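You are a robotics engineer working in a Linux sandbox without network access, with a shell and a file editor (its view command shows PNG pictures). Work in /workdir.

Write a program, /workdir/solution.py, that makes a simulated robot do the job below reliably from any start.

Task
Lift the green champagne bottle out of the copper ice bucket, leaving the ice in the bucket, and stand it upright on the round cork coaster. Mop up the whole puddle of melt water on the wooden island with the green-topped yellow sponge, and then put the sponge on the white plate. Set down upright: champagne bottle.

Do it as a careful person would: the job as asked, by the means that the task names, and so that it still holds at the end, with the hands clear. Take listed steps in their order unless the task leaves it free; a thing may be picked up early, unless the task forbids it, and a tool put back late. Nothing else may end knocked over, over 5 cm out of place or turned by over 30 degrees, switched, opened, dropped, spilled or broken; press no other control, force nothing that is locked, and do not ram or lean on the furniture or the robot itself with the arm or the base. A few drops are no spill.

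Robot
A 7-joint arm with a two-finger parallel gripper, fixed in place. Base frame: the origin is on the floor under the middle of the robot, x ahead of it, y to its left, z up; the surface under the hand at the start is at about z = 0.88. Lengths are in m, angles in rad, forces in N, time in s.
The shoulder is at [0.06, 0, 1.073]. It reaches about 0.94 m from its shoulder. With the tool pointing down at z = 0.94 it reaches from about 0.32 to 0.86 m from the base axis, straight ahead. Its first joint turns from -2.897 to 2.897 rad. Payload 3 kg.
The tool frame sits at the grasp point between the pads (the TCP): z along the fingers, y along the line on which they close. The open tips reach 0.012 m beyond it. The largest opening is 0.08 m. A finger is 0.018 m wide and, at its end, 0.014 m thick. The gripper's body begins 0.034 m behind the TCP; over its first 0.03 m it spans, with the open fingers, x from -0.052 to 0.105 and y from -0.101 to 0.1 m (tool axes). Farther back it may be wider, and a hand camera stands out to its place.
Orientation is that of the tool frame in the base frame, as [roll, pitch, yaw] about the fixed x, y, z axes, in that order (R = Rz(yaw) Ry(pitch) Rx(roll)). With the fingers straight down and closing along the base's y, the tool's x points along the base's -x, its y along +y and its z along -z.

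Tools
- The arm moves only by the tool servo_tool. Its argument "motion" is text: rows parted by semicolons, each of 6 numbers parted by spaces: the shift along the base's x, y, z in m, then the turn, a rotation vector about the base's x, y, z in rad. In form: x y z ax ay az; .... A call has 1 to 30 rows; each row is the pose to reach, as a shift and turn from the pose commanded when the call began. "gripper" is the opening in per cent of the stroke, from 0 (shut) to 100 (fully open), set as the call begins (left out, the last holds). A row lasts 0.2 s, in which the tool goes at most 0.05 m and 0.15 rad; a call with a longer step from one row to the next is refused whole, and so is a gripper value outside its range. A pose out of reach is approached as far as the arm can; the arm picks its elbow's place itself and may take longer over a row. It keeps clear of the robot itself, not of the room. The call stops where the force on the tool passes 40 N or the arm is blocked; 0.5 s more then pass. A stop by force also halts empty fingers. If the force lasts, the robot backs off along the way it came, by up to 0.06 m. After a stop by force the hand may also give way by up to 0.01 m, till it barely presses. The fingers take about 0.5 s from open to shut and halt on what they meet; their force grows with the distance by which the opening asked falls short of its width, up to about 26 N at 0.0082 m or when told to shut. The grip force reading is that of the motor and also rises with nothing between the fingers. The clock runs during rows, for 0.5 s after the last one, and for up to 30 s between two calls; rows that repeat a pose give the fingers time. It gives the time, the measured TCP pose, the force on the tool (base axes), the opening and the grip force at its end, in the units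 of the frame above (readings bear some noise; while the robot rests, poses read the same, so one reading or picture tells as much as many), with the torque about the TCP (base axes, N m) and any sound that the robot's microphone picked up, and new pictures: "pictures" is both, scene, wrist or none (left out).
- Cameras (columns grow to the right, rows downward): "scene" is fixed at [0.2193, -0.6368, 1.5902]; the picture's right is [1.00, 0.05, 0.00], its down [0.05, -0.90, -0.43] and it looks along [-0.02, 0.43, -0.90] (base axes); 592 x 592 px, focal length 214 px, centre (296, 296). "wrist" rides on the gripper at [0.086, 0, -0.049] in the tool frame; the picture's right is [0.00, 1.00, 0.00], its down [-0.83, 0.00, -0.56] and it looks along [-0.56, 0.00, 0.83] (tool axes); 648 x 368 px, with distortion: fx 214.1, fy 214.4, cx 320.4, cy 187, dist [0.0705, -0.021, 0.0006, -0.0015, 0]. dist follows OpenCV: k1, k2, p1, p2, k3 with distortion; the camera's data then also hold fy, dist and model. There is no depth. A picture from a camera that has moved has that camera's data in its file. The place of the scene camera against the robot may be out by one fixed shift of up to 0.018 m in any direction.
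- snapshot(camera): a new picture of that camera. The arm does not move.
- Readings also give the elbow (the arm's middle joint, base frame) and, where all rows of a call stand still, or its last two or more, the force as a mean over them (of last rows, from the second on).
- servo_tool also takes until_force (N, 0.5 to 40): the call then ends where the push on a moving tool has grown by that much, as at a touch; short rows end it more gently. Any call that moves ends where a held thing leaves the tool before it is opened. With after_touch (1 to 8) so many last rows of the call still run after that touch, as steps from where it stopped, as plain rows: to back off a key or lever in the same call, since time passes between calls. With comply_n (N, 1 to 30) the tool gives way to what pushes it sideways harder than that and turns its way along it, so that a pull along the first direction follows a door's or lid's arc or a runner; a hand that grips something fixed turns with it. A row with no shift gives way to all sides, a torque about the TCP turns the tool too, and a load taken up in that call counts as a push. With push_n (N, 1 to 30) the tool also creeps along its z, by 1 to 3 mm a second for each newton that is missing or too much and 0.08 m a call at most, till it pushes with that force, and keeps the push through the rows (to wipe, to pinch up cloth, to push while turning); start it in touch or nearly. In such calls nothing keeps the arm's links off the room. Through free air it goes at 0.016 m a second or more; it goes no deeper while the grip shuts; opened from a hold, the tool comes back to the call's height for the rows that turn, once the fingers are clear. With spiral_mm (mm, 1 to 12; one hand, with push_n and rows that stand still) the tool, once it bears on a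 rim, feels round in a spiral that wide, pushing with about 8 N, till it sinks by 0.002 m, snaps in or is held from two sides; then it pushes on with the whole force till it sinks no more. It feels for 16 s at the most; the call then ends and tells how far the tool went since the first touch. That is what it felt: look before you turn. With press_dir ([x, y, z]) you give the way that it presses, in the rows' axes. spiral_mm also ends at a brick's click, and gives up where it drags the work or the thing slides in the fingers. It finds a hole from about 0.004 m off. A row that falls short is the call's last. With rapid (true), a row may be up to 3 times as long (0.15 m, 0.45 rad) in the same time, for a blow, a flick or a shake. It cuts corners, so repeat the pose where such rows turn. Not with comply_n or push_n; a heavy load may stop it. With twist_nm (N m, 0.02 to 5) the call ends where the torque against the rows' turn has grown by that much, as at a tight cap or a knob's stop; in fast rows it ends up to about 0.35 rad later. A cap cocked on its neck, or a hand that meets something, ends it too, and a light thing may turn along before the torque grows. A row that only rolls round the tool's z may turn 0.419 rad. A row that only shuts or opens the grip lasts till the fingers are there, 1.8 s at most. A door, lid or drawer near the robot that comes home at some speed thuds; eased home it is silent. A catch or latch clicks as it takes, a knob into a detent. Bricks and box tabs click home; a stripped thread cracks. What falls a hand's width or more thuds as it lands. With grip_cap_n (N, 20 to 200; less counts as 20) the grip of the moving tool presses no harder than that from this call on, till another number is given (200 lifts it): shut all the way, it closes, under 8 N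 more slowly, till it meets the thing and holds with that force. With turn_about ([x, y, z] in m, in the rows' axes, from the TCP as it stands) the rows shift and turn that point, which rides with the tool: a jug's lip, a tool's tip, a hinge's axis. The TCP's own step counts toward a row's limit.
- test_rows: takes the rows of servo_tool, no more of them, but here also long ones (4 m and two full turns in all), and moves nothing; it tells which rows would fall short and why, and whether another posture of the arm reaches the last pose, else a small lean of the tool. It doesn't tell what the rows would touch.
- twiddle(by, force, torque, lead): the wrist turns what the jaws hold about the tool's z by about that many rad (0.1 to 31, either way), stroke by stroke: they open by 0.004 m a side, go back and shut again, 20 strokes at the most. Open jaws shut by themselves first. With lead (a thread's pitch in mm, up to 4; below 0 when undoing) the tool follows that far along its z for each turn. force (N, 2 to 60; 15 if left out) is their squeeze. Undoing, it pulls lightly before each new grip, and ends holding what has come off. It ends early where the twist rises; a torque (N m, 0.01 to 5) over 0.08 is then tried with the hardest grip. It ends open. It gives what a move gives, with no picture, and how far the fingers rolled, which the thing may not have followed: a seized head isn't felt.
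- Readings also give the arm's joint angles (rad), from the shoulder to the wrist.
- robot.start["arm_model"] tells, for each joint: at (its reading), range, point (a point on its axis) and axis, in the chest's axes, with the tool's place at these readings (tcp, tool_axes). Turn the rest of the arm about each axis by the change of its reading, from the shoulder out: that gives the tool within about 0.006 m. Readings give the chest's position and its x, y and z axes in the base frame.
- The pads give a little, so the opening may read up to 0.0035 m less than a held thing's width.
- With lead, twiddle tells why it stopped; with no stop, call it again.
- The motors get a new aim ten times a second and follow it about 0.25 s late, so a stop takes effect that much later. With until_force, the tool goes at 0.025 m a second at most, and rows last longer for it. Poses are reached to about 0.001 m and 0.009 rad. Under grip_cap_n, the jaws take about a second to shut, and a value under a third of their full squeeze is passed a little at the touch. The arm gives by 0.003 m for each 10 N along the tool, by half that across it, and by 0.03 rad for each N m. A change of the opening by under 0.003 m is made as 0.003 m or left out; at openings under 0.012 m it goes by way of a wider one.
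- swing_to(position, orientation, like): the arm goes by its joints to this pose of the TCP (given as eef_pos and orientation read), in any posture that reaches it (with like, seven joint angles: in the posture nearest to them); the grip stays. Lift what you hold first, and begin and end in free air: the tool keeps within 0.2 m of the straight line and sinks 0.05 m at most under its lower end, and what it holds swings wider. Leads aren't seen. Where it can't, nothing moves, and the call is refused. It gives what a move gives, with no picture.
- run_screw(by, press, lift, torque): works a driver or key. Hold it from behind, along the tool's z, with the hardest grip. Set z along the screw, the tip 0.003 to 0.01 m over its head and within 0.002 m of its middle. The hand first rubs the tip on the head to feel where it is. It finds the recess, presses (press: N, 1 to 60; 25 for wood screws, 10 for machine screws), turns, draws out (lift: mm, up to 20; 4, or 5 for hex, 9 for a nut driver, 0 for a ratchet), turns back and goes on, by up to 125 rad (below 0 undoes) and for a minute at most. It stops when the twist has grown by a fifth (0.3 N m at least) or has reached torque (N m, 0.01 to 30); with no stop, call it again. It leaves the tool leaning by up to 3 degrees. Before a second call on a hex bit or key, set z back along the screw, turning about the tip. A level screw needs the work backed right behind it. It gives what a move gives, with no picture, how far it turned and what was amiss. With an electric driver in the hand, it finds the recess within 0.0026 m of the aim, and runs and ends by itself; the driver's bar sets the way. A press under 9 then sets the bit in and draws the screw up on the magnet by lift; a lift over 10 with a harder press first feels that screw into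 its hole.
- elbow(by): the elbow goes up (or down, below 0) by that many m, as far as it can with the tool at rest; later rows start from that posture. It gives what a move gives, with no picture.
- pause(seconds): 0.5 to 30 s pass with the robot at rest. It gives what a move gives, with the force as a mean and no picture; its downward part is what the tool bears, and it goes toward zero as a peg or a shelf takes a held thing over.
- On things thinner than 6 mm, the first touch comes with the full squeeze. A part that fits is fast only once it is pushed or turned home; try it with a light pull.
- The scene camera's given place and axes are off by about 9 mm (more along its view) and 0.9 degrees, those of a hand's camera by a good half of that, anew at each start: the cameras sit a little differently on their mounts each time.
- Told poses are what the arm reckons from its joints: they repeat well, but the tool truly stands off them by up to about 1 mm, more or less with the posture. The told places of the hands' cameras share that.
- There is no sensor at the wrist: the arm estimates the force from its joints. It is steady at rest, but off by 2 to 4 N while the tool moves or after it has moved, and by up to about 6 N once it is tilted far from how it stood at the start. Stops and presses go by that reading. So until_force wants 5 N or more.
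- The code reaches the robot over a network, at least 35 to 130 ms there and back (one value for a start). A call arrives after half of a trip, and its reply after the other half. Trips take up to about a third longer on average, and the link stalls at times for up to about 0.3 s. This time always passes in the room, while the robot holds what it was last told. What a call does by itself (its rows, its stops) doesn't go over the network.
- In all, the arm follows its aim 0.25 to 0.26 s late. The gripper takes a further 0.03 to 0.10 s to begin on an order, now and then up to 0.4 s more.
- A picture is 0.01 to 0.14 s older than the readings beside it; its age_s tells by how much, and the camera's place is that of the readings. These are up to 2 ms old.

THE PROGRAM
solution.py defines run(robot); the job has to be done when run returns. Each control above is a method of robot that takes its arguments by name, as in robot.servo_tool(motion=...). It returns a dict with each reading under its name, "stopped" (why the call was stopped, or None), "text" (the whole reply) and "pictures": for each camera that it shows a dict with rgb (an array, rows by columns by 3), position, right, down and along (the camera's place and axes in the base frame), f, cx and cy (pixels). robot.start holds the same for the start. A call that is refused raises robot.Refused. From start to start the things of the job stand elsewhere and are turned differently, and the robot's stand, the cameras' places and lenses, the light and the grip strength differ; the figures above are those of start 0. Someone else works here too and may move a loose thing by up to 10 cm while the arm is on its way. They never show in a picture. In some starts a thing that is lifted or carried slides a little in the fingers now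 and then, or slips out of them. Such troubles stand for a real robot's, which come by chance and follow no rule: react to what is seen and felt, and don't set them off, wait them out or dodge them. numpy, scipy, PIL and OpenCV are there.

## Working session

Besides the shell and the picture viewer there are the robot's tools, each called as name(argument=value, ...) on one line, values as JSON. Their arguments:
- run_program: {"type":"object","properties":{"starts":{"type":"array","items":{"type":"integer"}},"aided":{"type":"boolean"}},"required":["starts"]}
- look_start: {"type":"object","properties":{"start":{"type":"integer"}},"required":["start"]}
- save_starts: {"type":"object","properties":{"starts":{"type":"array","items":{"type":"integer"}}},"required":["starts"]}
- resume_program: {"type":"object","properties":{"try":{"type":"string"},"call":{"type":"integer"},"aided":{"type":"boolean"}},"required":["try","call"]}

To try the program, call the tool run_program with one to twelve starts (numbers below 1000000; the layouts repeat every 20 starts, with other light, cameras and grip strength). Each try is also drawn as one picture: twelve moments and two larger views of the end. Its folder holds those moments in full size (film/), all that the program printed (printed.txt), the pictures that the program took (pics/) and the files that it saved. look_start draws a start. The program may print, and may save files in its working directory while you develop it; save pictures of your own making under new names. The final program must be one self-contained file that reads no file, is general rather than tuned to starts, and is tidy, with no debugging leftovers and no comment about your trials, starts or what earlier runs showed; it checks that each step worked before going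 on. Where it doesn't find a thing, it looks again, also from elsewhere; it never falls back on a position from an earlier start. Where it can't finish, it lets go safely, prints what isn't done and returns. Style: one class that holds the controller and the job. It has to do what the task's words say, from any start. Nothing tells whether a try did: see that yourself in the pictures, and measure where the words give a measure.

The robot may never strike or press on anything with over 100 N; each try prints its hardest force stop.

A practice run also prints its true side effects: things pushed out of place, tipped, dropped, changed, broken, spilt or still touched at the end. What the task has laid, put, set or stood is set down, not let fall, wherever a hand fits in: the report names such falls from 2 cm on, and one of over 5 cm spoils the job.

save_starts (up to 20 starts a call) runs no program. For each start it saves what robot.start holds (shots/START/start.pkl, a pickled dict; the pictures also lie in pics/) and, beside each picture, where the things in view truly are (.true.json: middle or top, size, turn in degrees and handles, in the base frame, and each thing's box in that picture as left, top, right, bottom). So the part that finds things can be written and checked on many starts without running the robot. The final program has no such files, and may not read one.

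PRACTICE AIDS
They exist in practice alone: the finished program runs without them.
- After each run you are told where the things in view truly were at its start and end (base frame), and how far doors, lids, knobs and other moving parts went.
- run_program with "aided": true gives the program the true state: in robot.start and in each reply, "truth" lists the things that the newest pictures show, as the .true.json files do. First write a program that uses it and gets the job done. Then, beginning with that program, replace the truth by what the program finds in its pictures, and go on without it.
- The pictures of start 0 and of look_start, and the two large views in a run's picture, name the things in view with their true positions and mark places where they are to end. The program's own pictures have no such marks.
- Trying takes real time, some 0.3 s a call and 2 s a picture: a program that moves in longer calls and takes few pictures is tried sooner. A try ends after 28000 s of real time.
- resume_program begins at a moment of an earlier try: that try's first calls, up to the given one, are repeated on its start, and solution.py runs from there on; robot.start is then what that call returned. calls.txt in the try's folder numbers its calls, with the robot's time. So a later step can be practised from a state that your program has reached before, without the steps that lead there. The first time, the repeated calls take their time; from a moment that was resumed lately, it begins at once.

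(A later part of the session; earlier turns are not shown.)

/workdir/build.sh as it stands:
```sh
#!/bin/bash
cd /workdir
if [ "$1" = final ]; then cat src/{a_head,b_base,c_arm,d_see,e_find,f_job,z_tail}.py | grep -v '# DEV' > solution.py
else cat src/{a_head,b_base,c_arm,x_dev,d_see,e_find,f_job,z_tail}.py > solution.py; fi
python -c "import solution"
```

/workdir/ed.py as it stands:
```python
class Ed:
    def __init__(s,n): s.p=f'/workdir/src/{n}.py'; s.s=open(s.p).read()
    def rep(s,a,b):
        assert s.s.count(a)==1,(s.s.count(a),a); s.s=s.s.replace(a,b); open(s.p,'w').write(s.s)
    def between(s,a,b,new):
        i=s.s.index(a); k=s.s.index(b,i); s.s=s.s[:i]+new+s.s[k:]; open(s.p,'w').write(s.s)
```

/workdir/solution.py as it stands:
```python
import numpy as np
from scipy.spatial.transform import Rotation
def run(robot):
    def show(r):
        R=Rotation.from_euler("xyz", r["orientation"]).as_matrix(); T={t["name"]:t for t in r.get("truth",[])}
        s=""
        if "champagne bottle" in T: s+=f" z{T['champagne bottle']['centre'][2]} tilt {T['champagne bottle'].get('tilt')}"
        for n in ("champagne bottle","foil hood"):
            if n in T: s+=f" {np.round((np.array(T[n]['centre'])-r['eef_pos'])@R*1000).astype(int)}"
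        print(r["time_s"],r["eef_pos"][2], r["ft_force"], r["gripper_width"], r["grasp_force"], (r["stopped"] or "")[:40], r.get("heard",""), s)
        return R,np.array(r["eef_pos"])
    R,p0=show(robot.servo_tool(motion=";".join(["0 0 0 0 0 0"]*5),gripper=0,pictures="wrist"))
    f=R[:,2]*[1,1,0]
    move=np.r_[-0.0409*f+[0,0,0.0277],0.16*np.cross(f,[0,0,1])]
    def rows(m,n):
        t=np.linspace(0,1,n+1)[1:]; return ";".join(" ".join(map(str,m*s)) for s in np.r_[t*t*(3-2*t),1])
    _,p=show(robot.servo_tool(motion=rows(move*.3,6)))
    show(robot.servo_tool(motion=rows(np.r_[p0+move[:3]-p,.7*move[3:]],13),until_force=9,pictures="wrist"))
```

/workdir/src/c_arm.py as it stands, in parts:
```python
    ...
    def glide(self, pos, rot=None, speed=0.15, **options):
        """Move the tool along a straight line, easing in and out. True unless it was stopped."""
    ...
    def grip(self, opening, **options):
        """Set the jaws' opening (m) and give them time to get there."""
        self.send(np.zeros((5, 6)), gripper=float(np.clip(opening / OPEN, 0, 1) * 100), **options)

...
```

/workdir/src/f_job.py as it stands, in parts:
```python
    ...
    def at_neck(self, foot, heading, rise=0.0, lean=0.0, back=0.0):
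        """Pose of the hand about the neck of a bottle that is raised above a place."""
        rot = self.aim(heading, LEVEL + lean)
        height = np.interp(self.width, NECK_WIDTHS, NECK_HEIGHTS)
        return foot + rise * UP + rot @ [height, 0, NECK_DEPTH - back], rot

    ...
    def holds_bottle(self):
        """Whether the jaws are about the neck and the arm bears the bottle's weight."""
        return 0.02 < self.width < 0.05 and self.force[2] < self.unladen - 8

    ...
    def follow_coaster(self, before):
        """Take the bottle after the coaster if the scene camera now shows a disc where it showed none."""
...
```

```bash
cd /workdir && python - <<'E'
from ed import Ed
e=Ed('f_job')
e.rep('''    def carry(self, goal, turn):''','''    def lift_off(self, heading):
        """Grip the neck and ease the bottle off its place. False if its weight is not felt all the way."""
        self.unladen = self.force[2]
        self.grip(0)
        return self.width > 0.029 and all(
            self.glide(*self.at_neck(self.bottle, heading, rise, lean), 0.018, until_force=change) and self.holds_bottle()
            for rise, lean, change in ((0.01, LEAN / 3, 35), (LIFT_OFF, LEAN, 9)))

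    def carry(self, goal, turn):''')
e.between('''        self.unladen = self.force[2]
        self.grip(0)
        lifted''','''            self.follow_coaster(discs)''','''        if self.lift_off(heading) and (self.width > 0.0315 or not fussy) and self.carry(self.coaster, turn):
''')
e.rep("self.at_neck(*take, 0.028, LEAN)","self.at_neck(*take, LIFT_OFF, LEAN)")
e.rep("(True, True, False, False, False)","[True] * 3 + [False] * 3")
Ed('a_head').rep("SPONGE_HOLD = 0.024","LIFT_OFF = 0.034  # from this height a slipping bottle lands before its foil meets the fingers\nSPONGE_HOLD = 0.024")
E
./build.sh; sed -n '/def lift_off/,/def stand_bottle/p' src/f_job.py
```

```text
    def lift_off(self, heading):
        """Grip the neck and ease the bottle off its place. False if its weight is not felt all the way."""
        self.unladen = self.force[2]
        self.grip(0)
        return self.width > 0.029 and all(
            self.glide(*self.at_neck(self.bottle, heading, rise, lean), 0.018, until_force=change) and self.holds_bottle()
            for rise, lean, change in ((0.01, LEAN / 3, 35), (LIFT_OFF, LEAN, 9)))

    def carry(self, goal, turn):
        """Bring the held bottle to just above a place. If it is stopped on the way across, it goes back."""
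        def reach(station, speed=0.055, **options):
            return self.glide(*self.at_neck(*station, LEAN), speed, **options) and self.holds_bottle()

        up, across, down, close = self.stations(goal, self.heading(), turn)
        if not reach(up):
            return False
        if not reach(across):
            reach(up)
            return False
        self.bottle = goal
        return reach(down) and reach(close, 0.025, until_force=12)

    def follow_coaster(self, before):
        """Take the bottle after the coaster if the scene camera now shows a disc where it showed none."""
        known = [self.coaster] + [point for score, point in before if score > 0.25]
        discs = [(score, point) for score, point in self.cork_discs([self.look("scene")], self.coaster)
                 if np.linalg.norm(known - point, axis=1).min() > 0.03]
        was, now = self.best(before, 0.65), self.best(discs, 0.62)
        self.log("scene coaster", was, now, [round(float(score), 2) for score, _ in discs])  # DEV
        if now is None:
            return
        goal = now if was is None or np.linalg.norm(was - self.coaster) > 0.05 else self.coaster + now - was
        turns = np.linspace(-1.2, 1.2, 25)
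        rooms = self.follow([self.joints] * len(turns), self.way_to(goal, self.heading(), turns),
                            self.posts(with_bottle=False))
        choice = np.argmax(np.minimum(rooms, 2 * ROOMY) - 0.005 * np.abs(turns))
        if rooms[choice] > ROOMY / 2:
            self.coaster = goal
            self.carry(goal, turns[choice])

    def set_down(self):
        """Right the held bottle just over its place and lower it till its weight is borne.

        A bottle that has slid touches early, and it leans less than the hand does.
        """
        place = self.bottle, self.heading()
        if self.glide(*self.at_neck(*place, 0.014, LEAN), speed=0.015, until_force=10) and self.width > 0.031:
            sway = np.interp(self.width, (0.031, 0.034), (-0.005, 0.005))
            self.glide(*self.at_neck(*place, 0.003, back=sway), speed=0.015, until_force=20)
        if self.rot[2, 2] > 0.6 * LEAN:
            pos, rot = self.at_neck(*place, lean=LEAN / 2, back=-0.01)
            self.glide(self.pos + 0.007 * UP, speed=0.02)
            self.glide(np.r_[pos[:2], self.pos[2]], rot, speed=0.02)
        for _ in range(60):
            if self.force[2] > self.unladen - 5 or not self.send([[0, 0, -0.0015, 0, 0, 0]]):
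                break

    def leave_bottle(self):
        self.grip(OPEN)
        self.glide(self.pos + self.rot @ [0.005, 0, -0.035], speed=0.05)
        self.glide(np.r_[self.pos[:2] - 0.015 * self.rot[:2, 2], self.bottle[2] + BOTTLE_HEIGHT + 0.07])

    def move_bottle(self, fussy):
        """One go at taking the bottle by its neck to the coaster; it is put back if it sits badly."""
        plan = self.plan_bottle()
        if not self.enter(plan):
            return
        discs = self.cork_discs([self.look("scene")], self.coaster)
        seen = self.find_bottle([self.look()], self.bottle)
        self.log("bottle seen", seen)  # DEV
        if seen is None or np.linalg.norm(seen - self.bottle) > 0.015:
            return
        self.bottle, (heading, turn) = (self.bottle + seen) / 2, plan.choice
        self.glide(*self.at_neck(self.bottle, heading, back=-0.005), speed=0.04)
        if self.lift_off(heading) and (self.width > 0.0315 or not fussy) and self.carry(self.coaster, turn):
            self.follow_coaster(discs)
        if self.holds_bottle():
            self.set_down()
        self.leave_bottle()

    def stand_bottle(self):
```

```bash
cd /workdir && ls && wc -l src/* && cat build.sh && cat src/f_job*
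```

```text
bs.py
build.sh
crop.py
dump.py
ed.py
env.py
kin.py
lay.py
layouts.py
lift_test.py
mkres.py
mock.out
mock.py
mont.py
pics
pm.py
runs
short.sh
shots
solution.py
src
src_bak019
src_bak023
src_bak032
src_bak034
start0
summ.py
t1.py
t10.py
t11.py
t12.py
t13.py
t14.py
t2.py
t3.py
t4.py
t5.py
t6.py
t7.py
t8.py
t9.py
tr.sh
   59 src/a_head.py
   38 src/b_base.py
  272 src/c_arm.py
  120 src/d_see.py
  188 src/e_find.py
  388 src/f_job.py
   80 src/x_aided.py
   29 src/x_cap.py
   20 src/x_dev.py
   22 src/x_test.py
   22 src/x_test_full.py
   23 src/x_truth.py
    4 src/z_tail.py
 1265 total
#!/bin/bash
cd /workdir
if [ "$1" = final ]; then cat src/{a_head,b_base,c_arm,d_see,e_find,f_job,z_tail}.py | grep -v '# DEV' > solution.py
else cat src/{a_head,b_base,c_arm,x_dev,d_see,e_find,f_job,z_tail}.py > solution.py; fi
python -c "import solution"

    # ------------------------------------------------------------------ looking round

    def posts(self, with_bottle=True):
        """The tall things as upright cylinders (x, y, radius, top); a ring fence till they are known."""
        if self.bottle is None or self.bucket is None:
            top = BUCKET_FLOOR_Z + BOTTLE_HEIGHT
            return [(*self.around(angle, 0.62), 0.26, top) for angle in np.arange(0, 2 * np.pi, 0.35)]
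        posts = [(*glass[:2], 0.036, TABLE_Z + GLASS_HEIGHT) for glass in self.glasses]
        posts += [(*self.bucket[:2], 0.114, TABLE_Z + BUCKET_HEIGHT), (*self.bucket[:2], 0.135, TABLE_Z + 0.195)]
        x, y, foot = self.bottle
        return posts + with_bottle * [(x, y, 0.045, foot + 0.19), (x, y, 0.026, foot + BOTTLE_HEIGHT)]

    def around(self, bearing, reach):
        return self.shoulder[:2] + reach * np.array([np.cos(bearing), np.sin(bearing)])

    def look_from(self, bearing, reach, turn, tilt):
        """A picture from high above the island, or None if the hand does not get there."""
        place = np.r_[self.around(bearing, reach), TABLE_Z + 0.53]

        def path_of(x, y, z, skew):
            return [(place + np.stack([x, y, z], -1), self.aim(bearing + turn + skew, tilt))]

        plan = self.plan(path_of, [(-0.1, 0.1), (-0.1, 0.1), (-0.04, 0.02), (-0.4, 0.4)], self.posts(),
                         lambda x, y, z, skew: 0.2 * np.sqrt(x * x + y * y + z * z) + 0.02 * abs(skew))
        return self.look() if self.enter(plan) else None

    def peek(self, point, slant=0.3, unlike=None):
        """A close picture of a point, clear of the fingers and from another side than a given view."""
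        def path_of(heading, tilt, away):
            rot = self.aim(heading, tilt)
            return [(point - rot @ [0.086, 0, -0.049] - away[..., None] * (rot @ [-0.17, 0, 0.985]), rot)]

        def price(heading, tilt, away):
            alike = 0 if unlike is None else np.maximum(self.aim(heading, 0)[..., 1] @ unlike.axes[0], 0.2)
            return 0.15 * away + 0.03 * abs(tilt - slant) + 0.03 * alike

        plan = self.plan(path_of, [(-4, 4), (slant - 0.5, max(slant, 0.7)), (0.22, 0.45)], self.posts(), price)
        return self.look() if self.enter(plan) else None

    def peek_twice(self, point, slant, other_slant):
        """Close pictures of a point from two sides, as far as the hand gets there."""
        first = self.peek(point, slant)
        return [view for view in (first, self.peek(point, other_slant, first)) if view is not None]

    def read(self, views, names):
        """Note where some things are in a set of views, and name those that were found."""
        found = set()
        for name in names:
            place = getattr(self, "find_" + name)(views)
            self.log("found", name, None if place is None else (place.mean(0).round(3), len(place)) if name == "puddle" else np.round(place, 3).tolist())  # DEV
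            if place is not None:
                setattr(self, name, place)
                found.add(name)
        return found

    def survey(self, *needed):
        """Look over the island, again from elsewhere while a needed thing is missing. True if none is."""
        missing = set(needed)
        for aside, further in ((0, 0), (0, 0.04), (0.2, 0.08), (-0.2, -0.05)):
            ahead = self.bearing(self.pos if self.island is None else self.island.mean(0))
            views = [self.look_from(ahead + aside + side, reach + further, turn, tilt)
                     for side, reach, turn, tilt in STANDS]
            views = [view for view in views if view is not None]
            if len(views) < 3:
                continue
            if not self.mount.any():
                if not self.read(views, ["island"]) or abs(self.bearing(self.island.mean(0)) - ahead) > 0.15:
                    continue
                self.calibrate(views)
            missing -= self.read(views, LOOSE_THINGS + ("puddle" in missing) * ("puddle",))
            if "bottle" in missing and self.bucket is not None:
                views = self.peek_twice(self.bucket + 0.27 * UP, 0.95, 0.95)
                missing -= self.read(views, ["bottle"] * bool(views))
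            if not missing:
                return True
        print("Not found:", ", ".join(sorted(missing)))
        return False

    # ------------------------------------------------------------------ the bottle

    def at_neck(self, foot, heading, rise=0.0, lean=0.0, back=0.0):
        """Pose of the hand about the neck of a bottle that is raised above a place."""
        rot = self.aim(heading, LEVEL + lean)
        height = np.interp(self.width, NECK_WIDTHS, NECK_HEIGHTS)
        return foot + rise * UP + rot @ [height, 0, NECK_DEPTH - back], rot

    def stations(self, goal, heading, turn):
        """Stages (foot, heading, rise) that take the bottle over all that stands in its way."""
        line = np.linspace(self.bottle[:2], goal[:2], 30)
        tops = [top for x, y, radius, top in self.posts(with_bottle=False)
                if np.linalg.norm(line - (x, y), axis=1).min() < radius + 0.06]
        high = max([top + 0.058 for top in tops] + [goal[2] + 0.028])
        return [(self.bottle, heading, high - self.bottle[2])] + [
            (goal, heading + turn, min(rise, high - goal[2])) for rise in (np.inf, 0.06, 0.014)]

    def way_to(self, goal, heading, turn):
        """Poses that carry the lifted bottle to a place, set it down and leave it."""
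        put = goal, heading + turn
        return [self.at_neck(*station, LEAN) for station in self.stations(goal, heading, turn)] + [
            self.at_neck(*put), self.at_neck(*put, 0.01, back=0.04), self.at_neck(*put, 0.17, back=0.05)]

    def plan_bottle(self):
        def path_of(heading, turn):
            take = self.bottle, heading
            return [self.at_neck(*take, 0.03, back=0.1), self.at_neck(*take), self.at_neck(*take, LIFT_OFF, LEAN),
                    *self.way_to(self.coaster, heading, turn)]

        ahead = self.bearing(self.bottle)
        return self.plan(path_of, [(ahead - 2, ahead + 2), (-2, 2)], self.posts(with_bottle=False),
                         lambda heading, turn: 0.003 * abs(turn) + 0.002 * abs(heading - ahead))

    def holds_bottle(self):
        """Whether the jaws are about the neck and the arm bears the bottle's weight."""
        return 0.02 < self.width < 0.05 and self.force[2] < self.unladen - 8

    def lift_off(self, heading):
        """Grip the neck and ease the bottle off its place. False if its weight is not felt all the way."""
        self.unladen = self.force[2]
        self.grip(0)
        return self.width > 0.029 and all(
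            self.glide(*self.at_neck(self.bottle, heading, rise, lean), 0.018, until_force=change) and self.holds_bottle()
            for rise, lean, change in ((0.01, LEAN / 3, 35), (LIFT_OFF, LEAN, 9)))

    def carry(self, goal, turn):
        """Bring the held bottle to just above a place. If it is stopped on the way across, it goes back."""
        def reach(station, speed=0.055, **options):
            return self.glide(*self.at_neck(*station, LEAN), speed, **options) and self.holds_bottle()

        up, across, down, close = self.stations(goal, self.heading(), turn)
        if not reach(up):
            return False
        if not reach(across):
            reach(up)
            return False
        self.bottle = goal
        return reach(down) and reach(close, 0.025, until_force=12)

    def follow_coaster(self, before):
        """Take the bottle after the coaster if the scene camera now shows a disc where it showed none."""
        known = [self.coaster] + [point for score, point in before if score > 0.25]
        discs = [(score, point) for score, point in self.cork_discs([self.look("scene")], self.coaster)
                 if np.linalg.norm(known - point, axis=1).min() > 0.03]
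        was, now = self.best(before, 0.65), self.best(discs, 0.62)
        self.log("scene coaster", was, now, [round(float(score), 2) for score, _ in discs])  # DEV
        if now is None:
            return
        goal = now if was is None or np.linalg.norm(was - self.coaster) > 0.05 else self.coaster + now - was
        turns = np.linspace(-1.2, 1.2, 25)
        rooms = self.follow([self.joints] * len(turns), self.way_to(goal, self.heading(), turns),
                            self.posts(with_bottle=False))
        choice = np.argmax(np.minimum(rooms, 2 * ROOMY) - 0.005 * np.abs(turns))
        if rooms[choice] > ROOMY / 2:
            self.coaster = goal
            self.carry(goal, turns[choice])

    def set_down(self):
        """Right the held bottle just over its place and lower it till its weight is borne.

        A bottle that has slid touches early, and it leans less than the hand does.
        """
        place = self.bottle, self.heading()
        if self.glide(*self.at_neck(*place, 0.014, LEAN), speed=0.015, until_force=10) and self.width > 0.031:
            sway = np.interp(self.width, (0.031, 0.034), (-0.005, 0.005))
            self.glide(*self.at_neck(*place, 0.003, back=sway), speed=0.015, until_force=20)
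        if self.rot[2, 2] > 0.6 * LEAN:
            pos, rot = self.at_neck(*place, lean=LEAN / 2, back=-0.01)
            self.glide(self.pos + 0.007 * UP, speed=0.02)
            self.glide(np.r_[pos[:2], self.pos[2]], rot, speed=0.02)
        for _ in range(60):
            if self.force[2] > self.unladen - 5 or not self.send([[0, 0, -0.0015, 0, 0, 0]]):
                break

    def leave_bottle(self):
        self.grip(OPEN)
        self.glide(self.pos + self.rot @ [0.005, 0, -0.035], speed=0.05)
        self.glide(np.r_[self.pos[:2] - 0.015 * self.rot[:2, 2], self.bottle[2] + BOTTLE_HEIGHT + 0.07])

    def move_bottle(self, fussy):
        """One go at taking the bottle by its neck to the coaster; it is put back if it sits badly."""
        plan = self.plan_bottle()
        if not self.enter(plan):
            return
        discs = self.cork_discs([self.look("scene")], self.coaster)
        seen = self.find_bottle([self.look()], self.bottle)
        self.log("bottle seen", seen)  # DEV
        if seen is None or np.linalg.norm(seen - self.bottle) > 0.015:
            return
        self.bottle, (heading, turn) = (self.bottle + seen) / 2, plan.choice
        self.glide(*self.at_neck(self.bottle, heading, back=-0.005), speed=0.04)
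        if self.lift_off(heading) and (self.width > 0.0315 or not fussy) and self.carry(self.coaster, turn):
            self.follow_coaster(discs)
        if self.holds_bottle():
            self.set_down()
        self.leave_bottle()

    def stand_bottle(self):
        """Move the bottle till the pictures show it upright on the coaster."""
        if any(thing is None for thing in (self.bucket, self.bottle, self.coaster)):
            return False
        for fussy in [True] * 3 + [False] * 3:
            self.move_bottle(fussy)
            if not self.survey("bottle"):
                return False
            if np.linalg.norm(self.bottle - self.coaster) < (0.014 if fussy else 0.02):
                return True
        return False

    # ------------------------------------------------------------------ the sponge

    def plan_grasp(self, tilt):
        def path_of(side, skew, roll):
            rot = self.aim(self.sponge[3] + np.pi * (side > 0) + skew, tilt, roll)
            return [(self.sponge[:3] + (SPONGE_HOLD + rise) * UP, rot) for rise in (0.06, 0)]

        return self.plan(path_of, [(-1, 1), (-0.33, 0.33), (-0.15, 0.15)], self.posts(),
                         lambda side, skew, roll: 0.15 * skew ** 2 + 0.4 * roll ** 2)

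    def plan_wipe(self, tilt):
        """A path that sets the sponge on the puddle's middle and takes it round the edge, both ways."""
        lap = [(0, 1), (1, 0.8), (1, -0.8), (0, -1), (-1, -0.8), (-1, 0.8), (0, 1), (0, 0)]

        def path_of(heading):
            rot, flat = self.aim(heading, tilt), self.aim(heading, 0)
            local = self.puddle @ flat[..., :2, :2]
            low, high = local.min(-2), local.max(-2)
            sweep = np.maximum((high - low) / 2 - [0.023, 0.008], 0.012)
            spots = [np.einsum("...ij,...j->...i", flat[..., :2], (low + high) / 2 + sweep * corner)
                     + (TABLE_Z + SPONGE_HOLD - 0.002) * UP for corner in [(0, 0), *lap]]
            return [(spot, rot) for spot in [spots[0] + 0.06 * UP, *spots]]

        return self.plan(path_of, [(-4, 4)], self.posts())

    def plan_plate(self, tilt):
        flat = self.aim(self.bearing(self.plate), 0)

        def path_of(heading, lean, roll, out, aside):
            rise = SPONGE_HOLD + 0.002 + 0.03 * (abs(lean) + abs(roll))
            spot = self.plate + np.stack([out, aside, -rise], -1) @ flat.T
            return [(spot + lift * UP, self.aim(heading, tilt + lean, roll)) for lift in (0.05, 0)]

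        def price(heading, lean, roll, out, aside):
            off = np.hypot(out, aside)
            return 0.1 * (lean ** 2 + roll ** 2) + 7 * off ** 2 + 2 * np.maximum(off - 0.025, 0)

        return self.plan(path_of, [(-4, 4), (-0.2, 0.2), (-0.25, 0.25), (-0.05, 0), (-0.02, 0.02)], self.posts(), price)

    def sponge_share(self, view, tilt, below=0.0):
        """How much of the space between the fingers, or of that below them, shows the sponge's top."""
        patch = self.grid((0, 0), 1, 0.25, SPONGE_SIZE[2] - SPONGE_HOLD) * [0.03, min(self.width / 3, 0.018), 1]
        places = self.pos - below * UP + patch @ self.aim(0, tilt) @ self.rot.T
        green, inside = self.sample(view, places, view.green, np.ones_like(view.green)).sum((0, 1))
        self.log("share", green / max(inside, 1), inside)  # DEV
        return green / max(inside, 1)

    def holds_sponge(self, view=None):
        """Whether the sponge is still felt and seen in the hand; if it is not, the hand opens."""
        if self.tilt is not None and (self.sponge_share(view or self.look(), self.tilt) < 0.3 or self.squeeze < 2):
            self.tilt = self.sponge = None
            self.grip(OPEN)
        return self.tilt is not None

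    def pick_tilt(self, uses):
        """The tilt of the fingers that suits the grasp and the uses, or as many of the first ones as can be."""
        rooms = []
        for tilt in SPONGE_TILTS:
            rooms.append([planner(tilt).room for planner in (self.plan_grasp, *uses)])
            self.log("rooms", tilt, np.round(rooms[-1], 3))  # DEV
            if min(rooms[-1]) > 1.5 * ROOMY:
                break
        if np.min(rooms, 1).max() < ROOMY / 2:
            rooms = np.array(rooms)[:, :2]
        return SPONGE_TILTS[np.min(rooms, 1).argmax()]

    def take_sponge(self, *uses):
        """Have the sponge in the hand; if it is not where it was last seen, look for it again."""
        if self.holds_sponge():
            return True
        for attempt in range(4):
            if (attempt or self.sponge is None) and not self.survey("sponge"):
                break
            tilt = self.pick_tilt(uses)
            plan = self.plan_grasp(tilt)
            if not self.enter(plan) or self.sponge_share(self.look(), tilt, below=0.06) < 0.85:
                continue
            above, spot = plan.path
            if self.glide(*spot, speed=0.05) and self.sponge_share(self.look(), tilt) > 0.85:
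                self.grip(SPONGE_SQUEEZE)
                self.tilt = tilt
            self.glide(*above, speed=0.08)
            if self.holds_sponge():
                return True
        return False

    def lay_sponge(self, above):
        """Open the fingers about the sponge, which rests on something, and lift them off it."""
        self.grip(OPEN)
        self.tilt = self.sponge = None
        self.glide(*above, speed=0.06)

    def park_sponge(self):
        """Lay a held sponge down at a free place: that of the puddle, or else where it was taken."""
        for planner in [self.plan_wipe] * (self.puddle is not None) + [self.plan_grasp]:
            if self.tilt is None:
                return
            plan = planner(self.tilt)
            if self.enter(plan):
                self.glide(*plan.path[1], speed=0.05)
                self.lay_sponge(plan.path[0])

    def is_dry(self):
        """Whether close pictures from two sides, which glare differently, show no water."""
        drops = self.find_drops(self.peek_twice(np.r_[self.puddle.mean(0), TABLE_Z], 0.3, 0.55))
        return drops is not None and not len(drops)

    def mop(self):
        """Wipe over the whole puddle till no water is seen."""
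        if (self.puddle is None or self.is_dry()) and not self.survey("puddle"):
            return False
        uses = [self.plan_wipe] + [self.plan_plate] * (self.plate is not None)
        for _ in range(4):
            if not self.take_sponge(*uses):
                return False
            plan = self.plan_wipe(self.tilt)
            if not (self.enter(plan) and self.holds_sponge()):
                continue
            above, *spots = plan.path
            wiped = all(self.glide(*spot, speed=0.05) for spot in spots + spots[-2::-1])
            self.glide(np.r_[self.pos[:2], above[0][2]], speed=0.08)
            if wiped and self.holds_sponge() and self.is_dry():
                return True
        return False

    def plate_stayed(self, view):
        """Whether a close picture shows the plate where it was; a new place of it is noted."""
        seen = self.find_plate([view], self.plate)
        self.log("plate seen", seen)  # DEV
        if seen is None:
            inside = self.plate + 0.075 * SPOKES[None]
            return self.sample(view, inside, view.wood & (view.red > 0.2)).sum() < 3
        moved, self.plate = np.linalg.norm(seen - self.plate), seen
        return moved < 0.012

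    def put_sponge_away(self):
        """Lay the sponge on the plate and see that it lies there."""
        for _ in range(5):
            if self.plate is None or not self.take_sponge(self.plan_plate):
                return False
            plan = self.plan_plate(self.tilt)
            if not self.enter(plan):
                self.park_sponge()
                continue
            above, spot = plan.path
            view = self.look()
            if not self.holds_sponge(view):
                continue
            if not (self.plate_stayed(view) and self.glide(*spot, speed=0.04) and self.plate_stayed(self.look())):
                self.glide(*above, speed=0.06)
                self.survey("plate")
                continue
            self.lay_sponge(above)
            if self.sponge_on_plate():
                return True
        return False

    def sponge_on_plate(self):
        view = self.peek(self.plate)
        if view is not None and self.plate_stayed(view):
            self.sponge = self.find_sponge([view], self.plate)
        if self.sponge is None and not self.survey("sponge", "plate"):
            return False
        return np.linalg.norm(self.sponge[:2] - self.plate[:2]) < 0.055

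    # ------------------------------------------------------------------ the job

    def run(self):
        self.island = self.find_island([self.view("scene"), self.view("wrist")])
        if self.pos[2] < TABLE_Z + 0.46:
            self.glide(np.r_[self.pos[:2], TABLE_Z + 0.47])
        self.survey(*LOOSE_THINGS, "puddle")
        steps = (("standing the bottle on the coaster", self.stand_bottle),
                 ("mopping up the puddle", self.mop),
                 ("putting the sponge on the plate", self.put_sponge_away))
        undone = [name for name, step in steps if not step()]
        self.park_sponge()
        if self.pos[2] < TABLE_Z + 0.12:
            self.peek(np.r_[self.pos[:2], TABLE_Z + 0.05])
        print("Not done: " + "; ".join(undone) if undone else "All done.")
```

```bash
cd /workdir && cat src/a_head.py src/b_base.py src/c_arm.py src/x_dev.py src/z_tail.py
```

```text
"""Stand the champagne bottle on the coaster, mop up the puddle, put the sponge on the plate."""
from types import SimpleNamespace

import cv2
import numpy as np
from scipy import ndimage, optimize, spatial
from scipy.spatial.transform import Rotation

UP = np.array([0.0, 0.0, 1.0])
SPOKES = np.array([(np.cos(angle), np.sin(angle), 0) for angle in np.arange(24) * np.pi / 12])

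# In the order of finding: the tall things come first, since they hide the others.
LOOSE_THINGS = ("bucket", "bottle", "glasses", "coaster", "plate", "sponge")

# Heights of the surfaces that things stand on, and sizes of the things (m).
TABLE_Z = 0.88
COASTER_Z, PLATE_Z, BUCKET_FLOOR_Z = TABLE_Z + 0.006, TABLE_Z + 0.007, TABLE_Z + 0.09
BOTTLE_HEIGHT, BUCKET_HEIGHT, GLASS_HEIGHT = 0.325, 0.224, 0.285
SPONGE_SIZE = np.array([0.09, 0.06, 0.029])

# The bottle's neck tapers, so the jaws' opening tells how high above its foot they hold it.
NECK_WIDTHS = (0.0242, 0.0268, 0.0285, 0.031, 0.033, 0.035)
NECK_HEIGHTS = (0.264, 0.256, 0.246, 0.235, 0.226, 0.224)
NECK_DEPTH = 0.016  # how far behind the TCP the neck lies when it rests against the palm
LEVEL = 1.575  # tilt of a level hand
LEAN = 0.16  # fingers raised by this much jam the neck between pads and palm
LIFT_OFF = 0.034  # from this height a slipping bottle lands before its foil meets the fingers
SPONGE_HOLD = 0.024  # height of the TCP above the underside of the held sponge
SPONGE_TILTS = (0.5, 0.6, 0.4, 0.7, 0.85, 0.25)
OPEN, SPONGE_SQUEEZE = 0.08, 0.038

ROOMY, SCANT = 0.016, 0.002  # room that a plan should leave, and room that it must leave
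ELBOW_STRAIGHT = 0.47

# Places to look from: bearing from the island's middle, reach, turn and tilt of the hand.
STANDS = ((0.55, 0.5, 3.1, 0.25), (0, 0.47, 3.1, 0.1), (-0.5, 0.5, 3.3, 0.2),
          (-0.6, 0.5, 1.5, 0.8), (-0.05, 0.56, 1.35, 0.08), (0.05, 0.55, 1.3, 0.65))

# Balls that cover the arm when it points straight up: joint, x, y, z from the shoulder, radius.
ARM_BALLS = np.array([
    (1, 0, .07, 0, .06), (1, 0, .02, .08, .06), (1, 0, 0, .13, .06), (1, 0, 0, .18, .06),
    (2, 0, 0, .22, .06), (2, .015, .012, .25, .061), (2, .04, .03, .28, .062), (2, .06, .045, .3, .063),
    (2, .0825, .06, .316, .065), (2, .0825, .02, .316, .062),
    (3, .0825, -.02, .316, .062), (3, .0825, -.06, .316, .065), (3, .06, -.045, .338, .063),
    (3, .04, -.03, .36, .062), (3, .015, -.012, .385, .061), (3, 0, 0, .415, .06),
    (4, 0, 0, .45, .06), (4, 0, 0, .48, .06), (4, 0, .02, .51, .056), (4, 0, .04, .54, .052),
    (4, 0, .06, .57, .046), (4, 0, .08, .6, .042), (4, 0, .09, .645, .045),
    (4, 0, .08, .70, .06), (4, 0, .03, .70, .058),
    (5, 0, -.01, .70, .056), (5, -.045, 0, .69, .052), (5, -.088, 0, .66, .052), (5, -.088, 0, .70, .052),
    (5, -.088, 0, .74, .052), (6, -.088, 0, .775, .052)])
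# Balls that cover the hand and its camera, in the tool frame: x, y, z, radius.
HAND_BALLS = np.array(
    [(0, y, z, r) for y in (-.078, -.04, 0, .04, .078) for z, r in ((-.058, .031), (-.1, .037))]
    + [(-.03, y, -.085, .026) for y in (-.06, .06)]
    + [(.094, 0, -.06, .034), (.06, 0, -.09, .026)]
    + [(0, y, z, r) for y in (-.048, .048) for z, r in ((-.02, .017), (.002, .013))])
# Balls that cover the robot's own camera mast, in the base frame: x, y, z, radius.
MAST_BALLS = np.array([(-.18, .17, z, .045) for z in np.arange(1.1, 1.5, .06)]
                      + [(-.16, y, 1.56, .062) for y in (.09, .15, .21)])


class ChampagneJob:
    """Finds the things on the island, plans the arm's way round them and does the job."""

    def __init__(self, robot):
        self.robot = robot
        self.random = np.random.default_rng(0)
        self.load_arm(robot.start)
        self.note(robot.start)
        self.island = self.bucket = self.bottle = self.coaster = None
        self.plate = self.sponge = self.puddle = None
        self.glasses = []
        self.mount = np.zeros(6)  # shift and turn of the hand's camera from its told place
        self.unladen = 0.0  # reading of the upward force just before the bottle is gripped
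        self.tilt = None  # tilt of the fingers against the sponge, while it is held

    # ------------------------------------------------------------------ geometry

    @staticmethod
    def unit(vectors):
        return vectors / (np.linalg.norm(vectors, axis=-1, keepdims=True) + 1e-12)

    @staticmethod
    def aim(heading, tilt, roll=0):
        """Tool axes for fingers tilted from straight down towards a heading, the camera ahead."""
        angles = np.stack(np.broadcast_arrays(tilt, np.pi + roll, heading), -1)
        return Rotation.from_euler("yxz", angles).as_matrix()

    @staticmethod
    def turn_between(rot_from, rot_to):
        return Rotation.from_matrix(rot_to @ np.swapaxes(rot_from, -1, -2)).as_rotvec()

    def bearing(self, point):
        return np.arctan2(point[1] - self.shoulder[1], point[0] - self.shoulder[0])

    def heading(self):
        return np.arctan2(self.rot[1, 2], self.rot[0, 2])

    # ------------------------------------------------------------------ arm model

    def load_arm(self, start):
        """Restate the arm's model for all joints at zero, where the covering balls are known."""
        model, chest = start["arm_model"], np.array(start["chest position"])
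        self.limits = np.array(model["range"])
        self.limits[3, 0] = ELBOW_STRAIGHT
        self.pivots = np.array(model["point"]) + chest
        self.axes = self.unit(np.array(model["axis"]))
        self.tcp0 = np.array(model["tcp"]) + chest
        self.rot0 = Rotation.from_matrix(np.array(model["tool_axes"]).T).as_matrix()
        zero = self.forward(-np.array(model["at"]))
        self.pivots, self.axes = zero.pivots[0], zero.axes[0]
        self.tcp0, self.rot0 = zero.pos[0], zero.rot[0]
        self.shoulder = self.pivots[0]
        self.ball_joint = np.r_[ARM_BALLS[:, 0], [6] * len(HAND_BALLS)].astype(int)
        self.ball_at = np.vstack([ARM_BALLS[:, 1:4] + self.shoulder,
                                  HAND_BALLS[:, :3] @ self.rot0.T + self.tcp0])
        self.ball_radius = np.r_[ARM_BALLS[:, 4], HAND_BALLS[:, 3]]

    def forward(self, joints):
        """Tool poses, joint axes and link motions for a batch of postures."""
        joints = np.atleast_2d(joints)
        turn, shift = np.tile(np.eye(3), (len(joints), 1, 1)), np.zeros((len(joints), 3))
        pivots, axes, turns, shifts = [], [], [], []
        for pivot, axis, angle in zip(self.pivots, self.axes, joints.T[:, :, None, None]):
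            pivots.append(turn @ pivot + shift)
            axes.append(turn @ axis)
            cross = np.array([[0, -axis[2], axis[1]], [axis[2], 0, -axis[0]], [-axis[1], axis[0], 0]])
            turn = turn @ (np.eye(3) + np.sin(angle) * cross + (1 - np.cos(angle)) * (cross @ cross))
            shift = pivots[-1] - turn @ pivot
            turns.append(turn)
            shifts.append(shift)
        return SimpleNamespace(pos=turn @ self.tcp0 + shift, rot=turn @ self.rot0,
                               pivots=np.stack(pivots, 1), axes=np.stack(axes, 1),
                               turns=np.stack(turns, 1), shifts=np.stack(shifts, 1))

    def balls(self, arm):
        return (np.einsum("nbij,bj->nbi", arm.turns[:, self.ball_joint], self.ball_at)
                + arm.shifts[:, self.ball_joint])

    def solve(self, joints, pos, rot, rounds=3):
        """Damped least squares from a batch of postures; also tells which ones arrived."""
        joints = np.array(joints, float)
        for done in range(rounds + 1):
            arm = self.forward(joints)
            error = np.hstack([pos - arm.pos, 0.3 * self.turn_between(arm.rot, rot)])
            if done == rounds:
                return joints, np.linalg.norm(error, axis=1) < 0.002
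            jac = np.dstack([np.cross(arm.axes, arm.pos[:, None] - arm.pivots), 0.3 * arm.axes])
            gram = jac.transpose(0, 2, 1) @ jac + 1e-4 * np.eye(6)
            step = (jac @ np.linalg.solve(gram, error[..., None]))[..., 0]
            step /= np.maximum(1, np.abs(step).max(1, keepdims=True) / 0.4)
            joints = np.clip(joints + step, *self.limits.T)

    @staticmethod
    def gap(centres, radii, posts):
        """Least distance from balls (..., n, 3) to upright cylinders (x, y, radius, top)."""
        least = np.full(centres.shape[:-2], 1.0)
        for x, y, radius, top in posts:
            side = np.hypot(centres[..., 0] - x, centres[..., 1] - y) - radius
            over = centres[..., 2] - top
            away = np.where((side > 0) & (over > 0), np.hypot(side, over), np.maximum(side, over))
            least = np.minimum(least, (away - radii).min(-1))
        return least

    def leeway(self, joints, posts, arm=None):
        """Room (m) that postures leave to the posts, the island, the robot and the joint stops."""
        centres, radii = self.balls(arm or self.forward(joints)), self.ball_radius
        outer, inner, links = self.ball_joint >= 5, self.ball_joint <= 2, len(ARM_BALLS)

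        def between(first, first_radii, second, second_radii):
            square = ((first ** 2).sum(-1)[..., None] + (second ** 2).sum(-1)[..., None, :]
                      - 2 * first @ np.swapaxes(second, -1, -2))
            return (np.sqrt(np.abs(square)) - first_radii[:, None] - second_radii).min((-1, -2))

        trunk = (*self.shoulder[:2], 0.12, self.shoulder[2] + 0.05)
        stops = np.minimum(joints - self.limits[:, 0], self.limits[:, 1] - joints).min(-1)
        return np.min([
            self.gap(centres, radii, posts),
            (centres[:, :links, 2] - radii[:links]).min(1) - TABLE_Z,
            self.gap(centres[:, outer], radii[outer], [trunk]),
            between(centres[:, outer], radii[outer], centres[:, inner], radii[inner]),
            between(centres, radii, MAST_BALLS[:, :3], MAST_BALLS[:, 3]),
            np.atleast_1d(0.01 + 0.15 * stops)], 0)

    # ------------------------------------------------------------------ planning

    def follow(self, joints, path, posts):
        """Trace straight tool moves from a batch of postures and give their least leeway."""
        joints = np.array(joints, ndmin=2)
        arm = self.forward(joints)
        pos, rot, least = arm.pos, arm.rot, self.leeway(joints, posts, arm)
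        for goal_pos, goal_rot in path:
            shift, turn = goal_pos - pos, self.turn_between(rot, goal_rot)
            count = int(max(np.linalg.norm(shift, axis=1).max() / 0.04,
                            np.linalg.norm(turn, axis=1).max() / 0.2)) + 1
            for _ in range(count):
                pos, rot = pos + shift / count, Rotation.from_rotvec(turn / count).as_matrix() @ rot
                alive = least > -1
                if alive.any():
                    joints[alive], arrived = self.solve(joints[alive], pos[alive], rot[alive], 2)
                    room = np.where(arrived, self.leeway(joints[alive], posts), -1)
                    least[alive] = np.minimum(least[alive], room)
        return least

    def plan(self, path_of, ranges, posts, price=lambda *choice: 0):
        """Pick the free choices of a tool path, and the posture to enter it in, for most leeway.

        path_of(*choice) lists the poses (position, axes) that are joined by straight moves, and
        price(*choice) is what speaks against a choice. A tight path is searched for more often.
        """
        plans = []
        for enough in [2 * ROOMY] + [ROOMY] * 2 + [ROOMY / 2] * 12:
            plans.append(self.evolve(path_of, ranges, posts, price))
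            best = max(plans, key=lambda plan: (min(plan.room, 0.75 * ROOMY), -plan.cost))
            if best.room > enough:
                break
        return best

    def evolve(self, path_of, ranges, posts, price):
        """One random search. An elbow that is swung far out is held less exactly and needs more room."""
        low, high = np.array(ranges, float).T
        choices = self.random.uniform(low, high, (700, len(low)))
        swivel = self.random.normal(0, 0.85, len(choices))
        joints = self.random.uniform(*self.limits.T, (len(choices), 7))
        joints[:, 0] = self.bearing(path_of(*choices.T)[0][0].T) + swivel
        joints[:, 1] = self.random.uniform(-0.6, 0.9, len(choices))
        joints[:, 2], joints[:, 3] = -swivel, 1.8
        joints[:60] = self.joints
        best = SimpleNamespace(room=-1, cost=np.inf)
        for spread, rounds in ((1, 22), (1, 8), (0.8, 8), (0.6, 8), (0.4, 6), (0.25, 6), (0.12, 6), (0, 6)):
            joints, valid = self.solve(joints, *path_of(*choices.T)[0], rounds)
            valid &= np.abs(joints[:, 2]) < 1.9
            if not valid.any():
                break
            joints, choices = joints[valid], choices[valid]
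            room = self.follow(joints, path_of(*choices.T)[1:], posts) - 0.006 * np.abs(joints[:, 2])
            cost = (0.08 * np.exp(-np.maximum(room, -0.1) / 0.02) + price(*choices.T)
                    + 0.0012 * np.abs(joints - self.joints).sum(1))
            order = np.argsort(cost)[:25]
            top = order[0]
            best = SimpleNamespace(room=room[top], cost=cost[top], joints=joints[top],
                                   choice=choices[top], path=path_of(*choices[top]))
            order = np.resize(order, 130)
            change = spread * (np.arange(len(order)) >= 5)[:, None]
            joints = joints[order] + change * self.random.normal(0, 0.25, (len(order), 7))
            step = np.minimum(0.25 * (high - low), 0.3) * self.random.normal(0, 1, choices[order].shape)
            choices = np.clip(choices[order] + change * step, low, high)
        return best

    def route(self, goal, posts):
        """Postures to pass on a clear way to a goal posture, or None. A load is kept low."""
        ends = np.array([self.joints, goal])
        count, parts = 90, np.linspace(0, 1, 14)[1:, None]

        def rate(vias):
            nodes = np.concatenate([np.tile(ends[0], (len(vias), 1, 1)), vias,
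                                    np.tile(ends[1], (len(vias), 1, 1))], 1)
            legs = np.diff(nodes, axis=1)
            joints = (nodes[:, :-1, None] + legs[:, :, None] * parts).reshape(-1, 7)
            arm = self.forward(joints)
            room = self.travel_room(joints, posts, arm).reshape(len(vias), -1)
            wanted = (at_ends + 0.05 * np.abs(joints[:, None] - ends).max(2)).min(1)
            lack = (np.minimum(wanted, 0.04).reshape(room.shape) - room).max(1)
            tool = arm.pos.reshape(len(vias), -1, 3)
            cost = (0.3 * np.linalg.norm(legs, axis=2).sum(1)
                    + np.linalg.norm(np.diff(tool, axis=1), axis=2).sum(1)
                    + 40 * np.maximum(0.06 - room, 0).mean(1) + 200 * np.maximum(lack, 0)
                    + 600 * np.maximum(least - room.min(1), 0)
                    + (8 * tool[..., 2].mean(1) if self.tilt is not None else 0))
            best = cost.argmin()
            return vias[best], lack[best] if room[best].min() > least - 0.002 else 1

        at_ends = self.travel_room(ends, posts, self.forward(ends)) - 0.002
        least = min(*at_ends, 0.02)
        direct = ends[0] + np.array([[[1 / 3], [2 / 3]]]) * (ends[1] - ends[0])
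        if rate(direct)[1] <= 0:
            return [goal]
        for attempt in range(5):
            share = np.sort(self.random.uniform(-0.25, 1.25, (4 * count, 2)).clip(0, 1)).reshape(-1, 1)
            vias = ends[0] + share * (ends[1] - ends[0])
            vias += self.random.normal(0, 0.15 * attempt, vias.shape)
            arm = self.forward(vias)
            lift = self.random.normal(0, 0.05, arm.pos.shape)
            lift[:, 2] += np.repeat(self.random.uniform(-0.05, 0.35, 4 * count), 2)
            best, lack = rate(self.solve(vias, arm.pos + lift, arm.rot, 5)[0].reshape(-1, 2, 7))
            for spread in (0.2, 0.15, 0.1, 0.1, 0.06, 0.04):
                noise = self.random.normal(0, spread, (count, 2, 7))
                noise *= self.random.random((count, 2, 7)) < 0.4
                noise[0] = 0
                best, lack = rate(np.clip(best + noise, *self.limits.T))
            if lack <= 0.005 * (attempt + 1):
                return [*best, goal]
        return None

    def travel_room(self, joints, posts, arm):
        """Leeway under way, where the hand and the sponge also pass over the flat things."""
        hand = self.balls(arm)[:, len(ARM_BALLS):, 2] - HAND_BALLS[:, 3]
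        room = np.minimum(self.leeway(joints, posts, arm), hand.min(1) - TABLE_Z - 0.03)
        if self.tilt is not None:
            sag = np.abs(arm.rot[:, 2] @ self.aim(0, self.tilt).T) @ [0.045, 0.03, SPONGE_HOLD]
            room = np.min([room, self.gap(arm.pos[:, None], 0.055, posts),
                           arm.pos[:, 2] - sag - TABLE_Z - 0.015], 0)
        return room

    # ------------------------------------------------------------------ moving

    def note(self, reply):
        """Take over the readings of a reply."""
        self.reply = reply
        self.pos = np.array(reply["eef_pos"])
        self.rot = Rotation.from_euler("xyz", reply["orientation"]).as_matrix()
        self.joints = np.array(reply["joint angles"])
        self.force = np.array(reply["ft_force"])
        self.width, self.squeeze = reply["gripper_width"], reply["grasp_force"]
        self.stopped = reply["stopped"]
        if reply.get("heard"):
            print("Heard:", reply["heard"])
        self.trace(reply)  # DEV

    def send(self, rows, **options):
        motion = "; ".join(" ".join(f"{value:.5f}" for value in row) for row in rows)
        self.note(self.robot.servo_tool(motion=motion, **options))
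        return not self.stopped

    def glide(self, pos, rot=None, speed=0.15, **options):
        """Move the tool along a straight line, easing in and out. True unless it was stopped."""
        rot = self.rot if rot is None else rot
        while True:
            move = np.r_[pos - self.pos, self.turn_between(self.rot, rot)]
            seconds = max(np.linalg.norm(move[:3]) / speed, np.linalg.norm(move[3:]) / 0.45)
            count = int(seconds / 0.2) + 2
            time = np.linspace(0, 1, min(count, 29) + 1)[1:]
            share = np.r_[time * time * (3 - 2 * time), 1] * min(1, 29 / count)
            before = self.joints
            if not self.send(share[:, None] * move, **options):
                return False
            if count <= 29 or np.abs(self.joints - before).max() < 0.02:
                return True

    def grip(self, opening, **options):
        """Set the jaws' opening (m) and give them time to get there."""
        self.send(np.zeros((5, 6)), gripper=float(np.clip(opening / OPEN, 0, 1) * 100), **options)

    def swing(self, goal):
        """Go to a posture by the joints, round the tall things. True once it is there."""
        for stride in (0.7, 0.45, 1.0, 0.3):
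            way = self.route(goal, self.posts())
            if way is None:
                return False
            try:
                for node in way:
                    hops = int(np.abs((node - self.joints) * [1, 1, 1, 1, .7, .7, .3]).max() / stride) + 1
                    for joints in np.linspace(self.joints, node, hops + 1)[1:]:
                        arm = self.forward(joints)
                        self.note(self.robot.swing_to(
                            position=arm.pos[0].tolist(), like=joints.tolist(),
                            orientation=Rotation.from_matrix(arm.rot[0]).as_euler("xyz").tolist()))
                        if self.stopped:
                            return False
                return True
            except self.robot.Refused:
                self.log("REFUSED", np.round(joints, 2))  # DEV
                continue
        return False

    def enter(self, plan):
        """Swing to the first pose of a plan, provided that the plan leaves room."""
        self.log("enter", round(plan.room, 3), np.round(getattr(plan, "choice", 0), 3), np.round(getattr(plan, "joints", 0), 2))  # DEV
        return plan.room > SCANT and self.swing(plan.joints)

    # DEV-BEGIN
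    def log(self, *words):
        print(*words, file=open("trace.txt", "a"))

    def trace(self, reply):
        import pickle, sys, time
        self.calls = getattr(self, "calls", -1) + 1
        names = [sys._getframe(k).f_code.co_name for k in (2, 3, 4)]
        room = f"{self.leeway(self.joints[None], self.posts(bool(self.rot[2, 2] < -0.1)))[0]:.3f}" if hasattr(self, "glasses") else ""
        self.log(f"  [{self.calls}] t={reply.get('time_s')} cpu={time.process_time():.0f} {'<'.join(n for n in names if n != 'send')} p={reply['eef_pos']} F={reply['ft_force']} w={self.width} g={reply['grasp_force']} q={np.round(self.joints, 2).tolist()} room={room}".replace(", ", " "),
                 reply["stopped"] or "", {k: v for k, v in reply.items() if k not in self.robot.start and not k.startswith(("joints allow", "mean"))} or "")
        if reply.get("pictures"):
            pickle.dump(dict(reply, held="sponge" if getattr(self, "tilt", None) is not None else None, mount=getattr(self, "mount", None), why=names), open(f"r{self.calls:03d}.pkl", "wb"))
            for thing in reply.get("truth", []):
                key = thing["name"], thing["centre"], thing.get("tilt")
                if key not in self.__dict__.setdefault("told", []) and key[0] != "foil hood":
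                    self.told.append(key)
                    self.log("      truth", *key)
    # DEV-END


def run(robot):
    ChampagneJob(robot).run()
```

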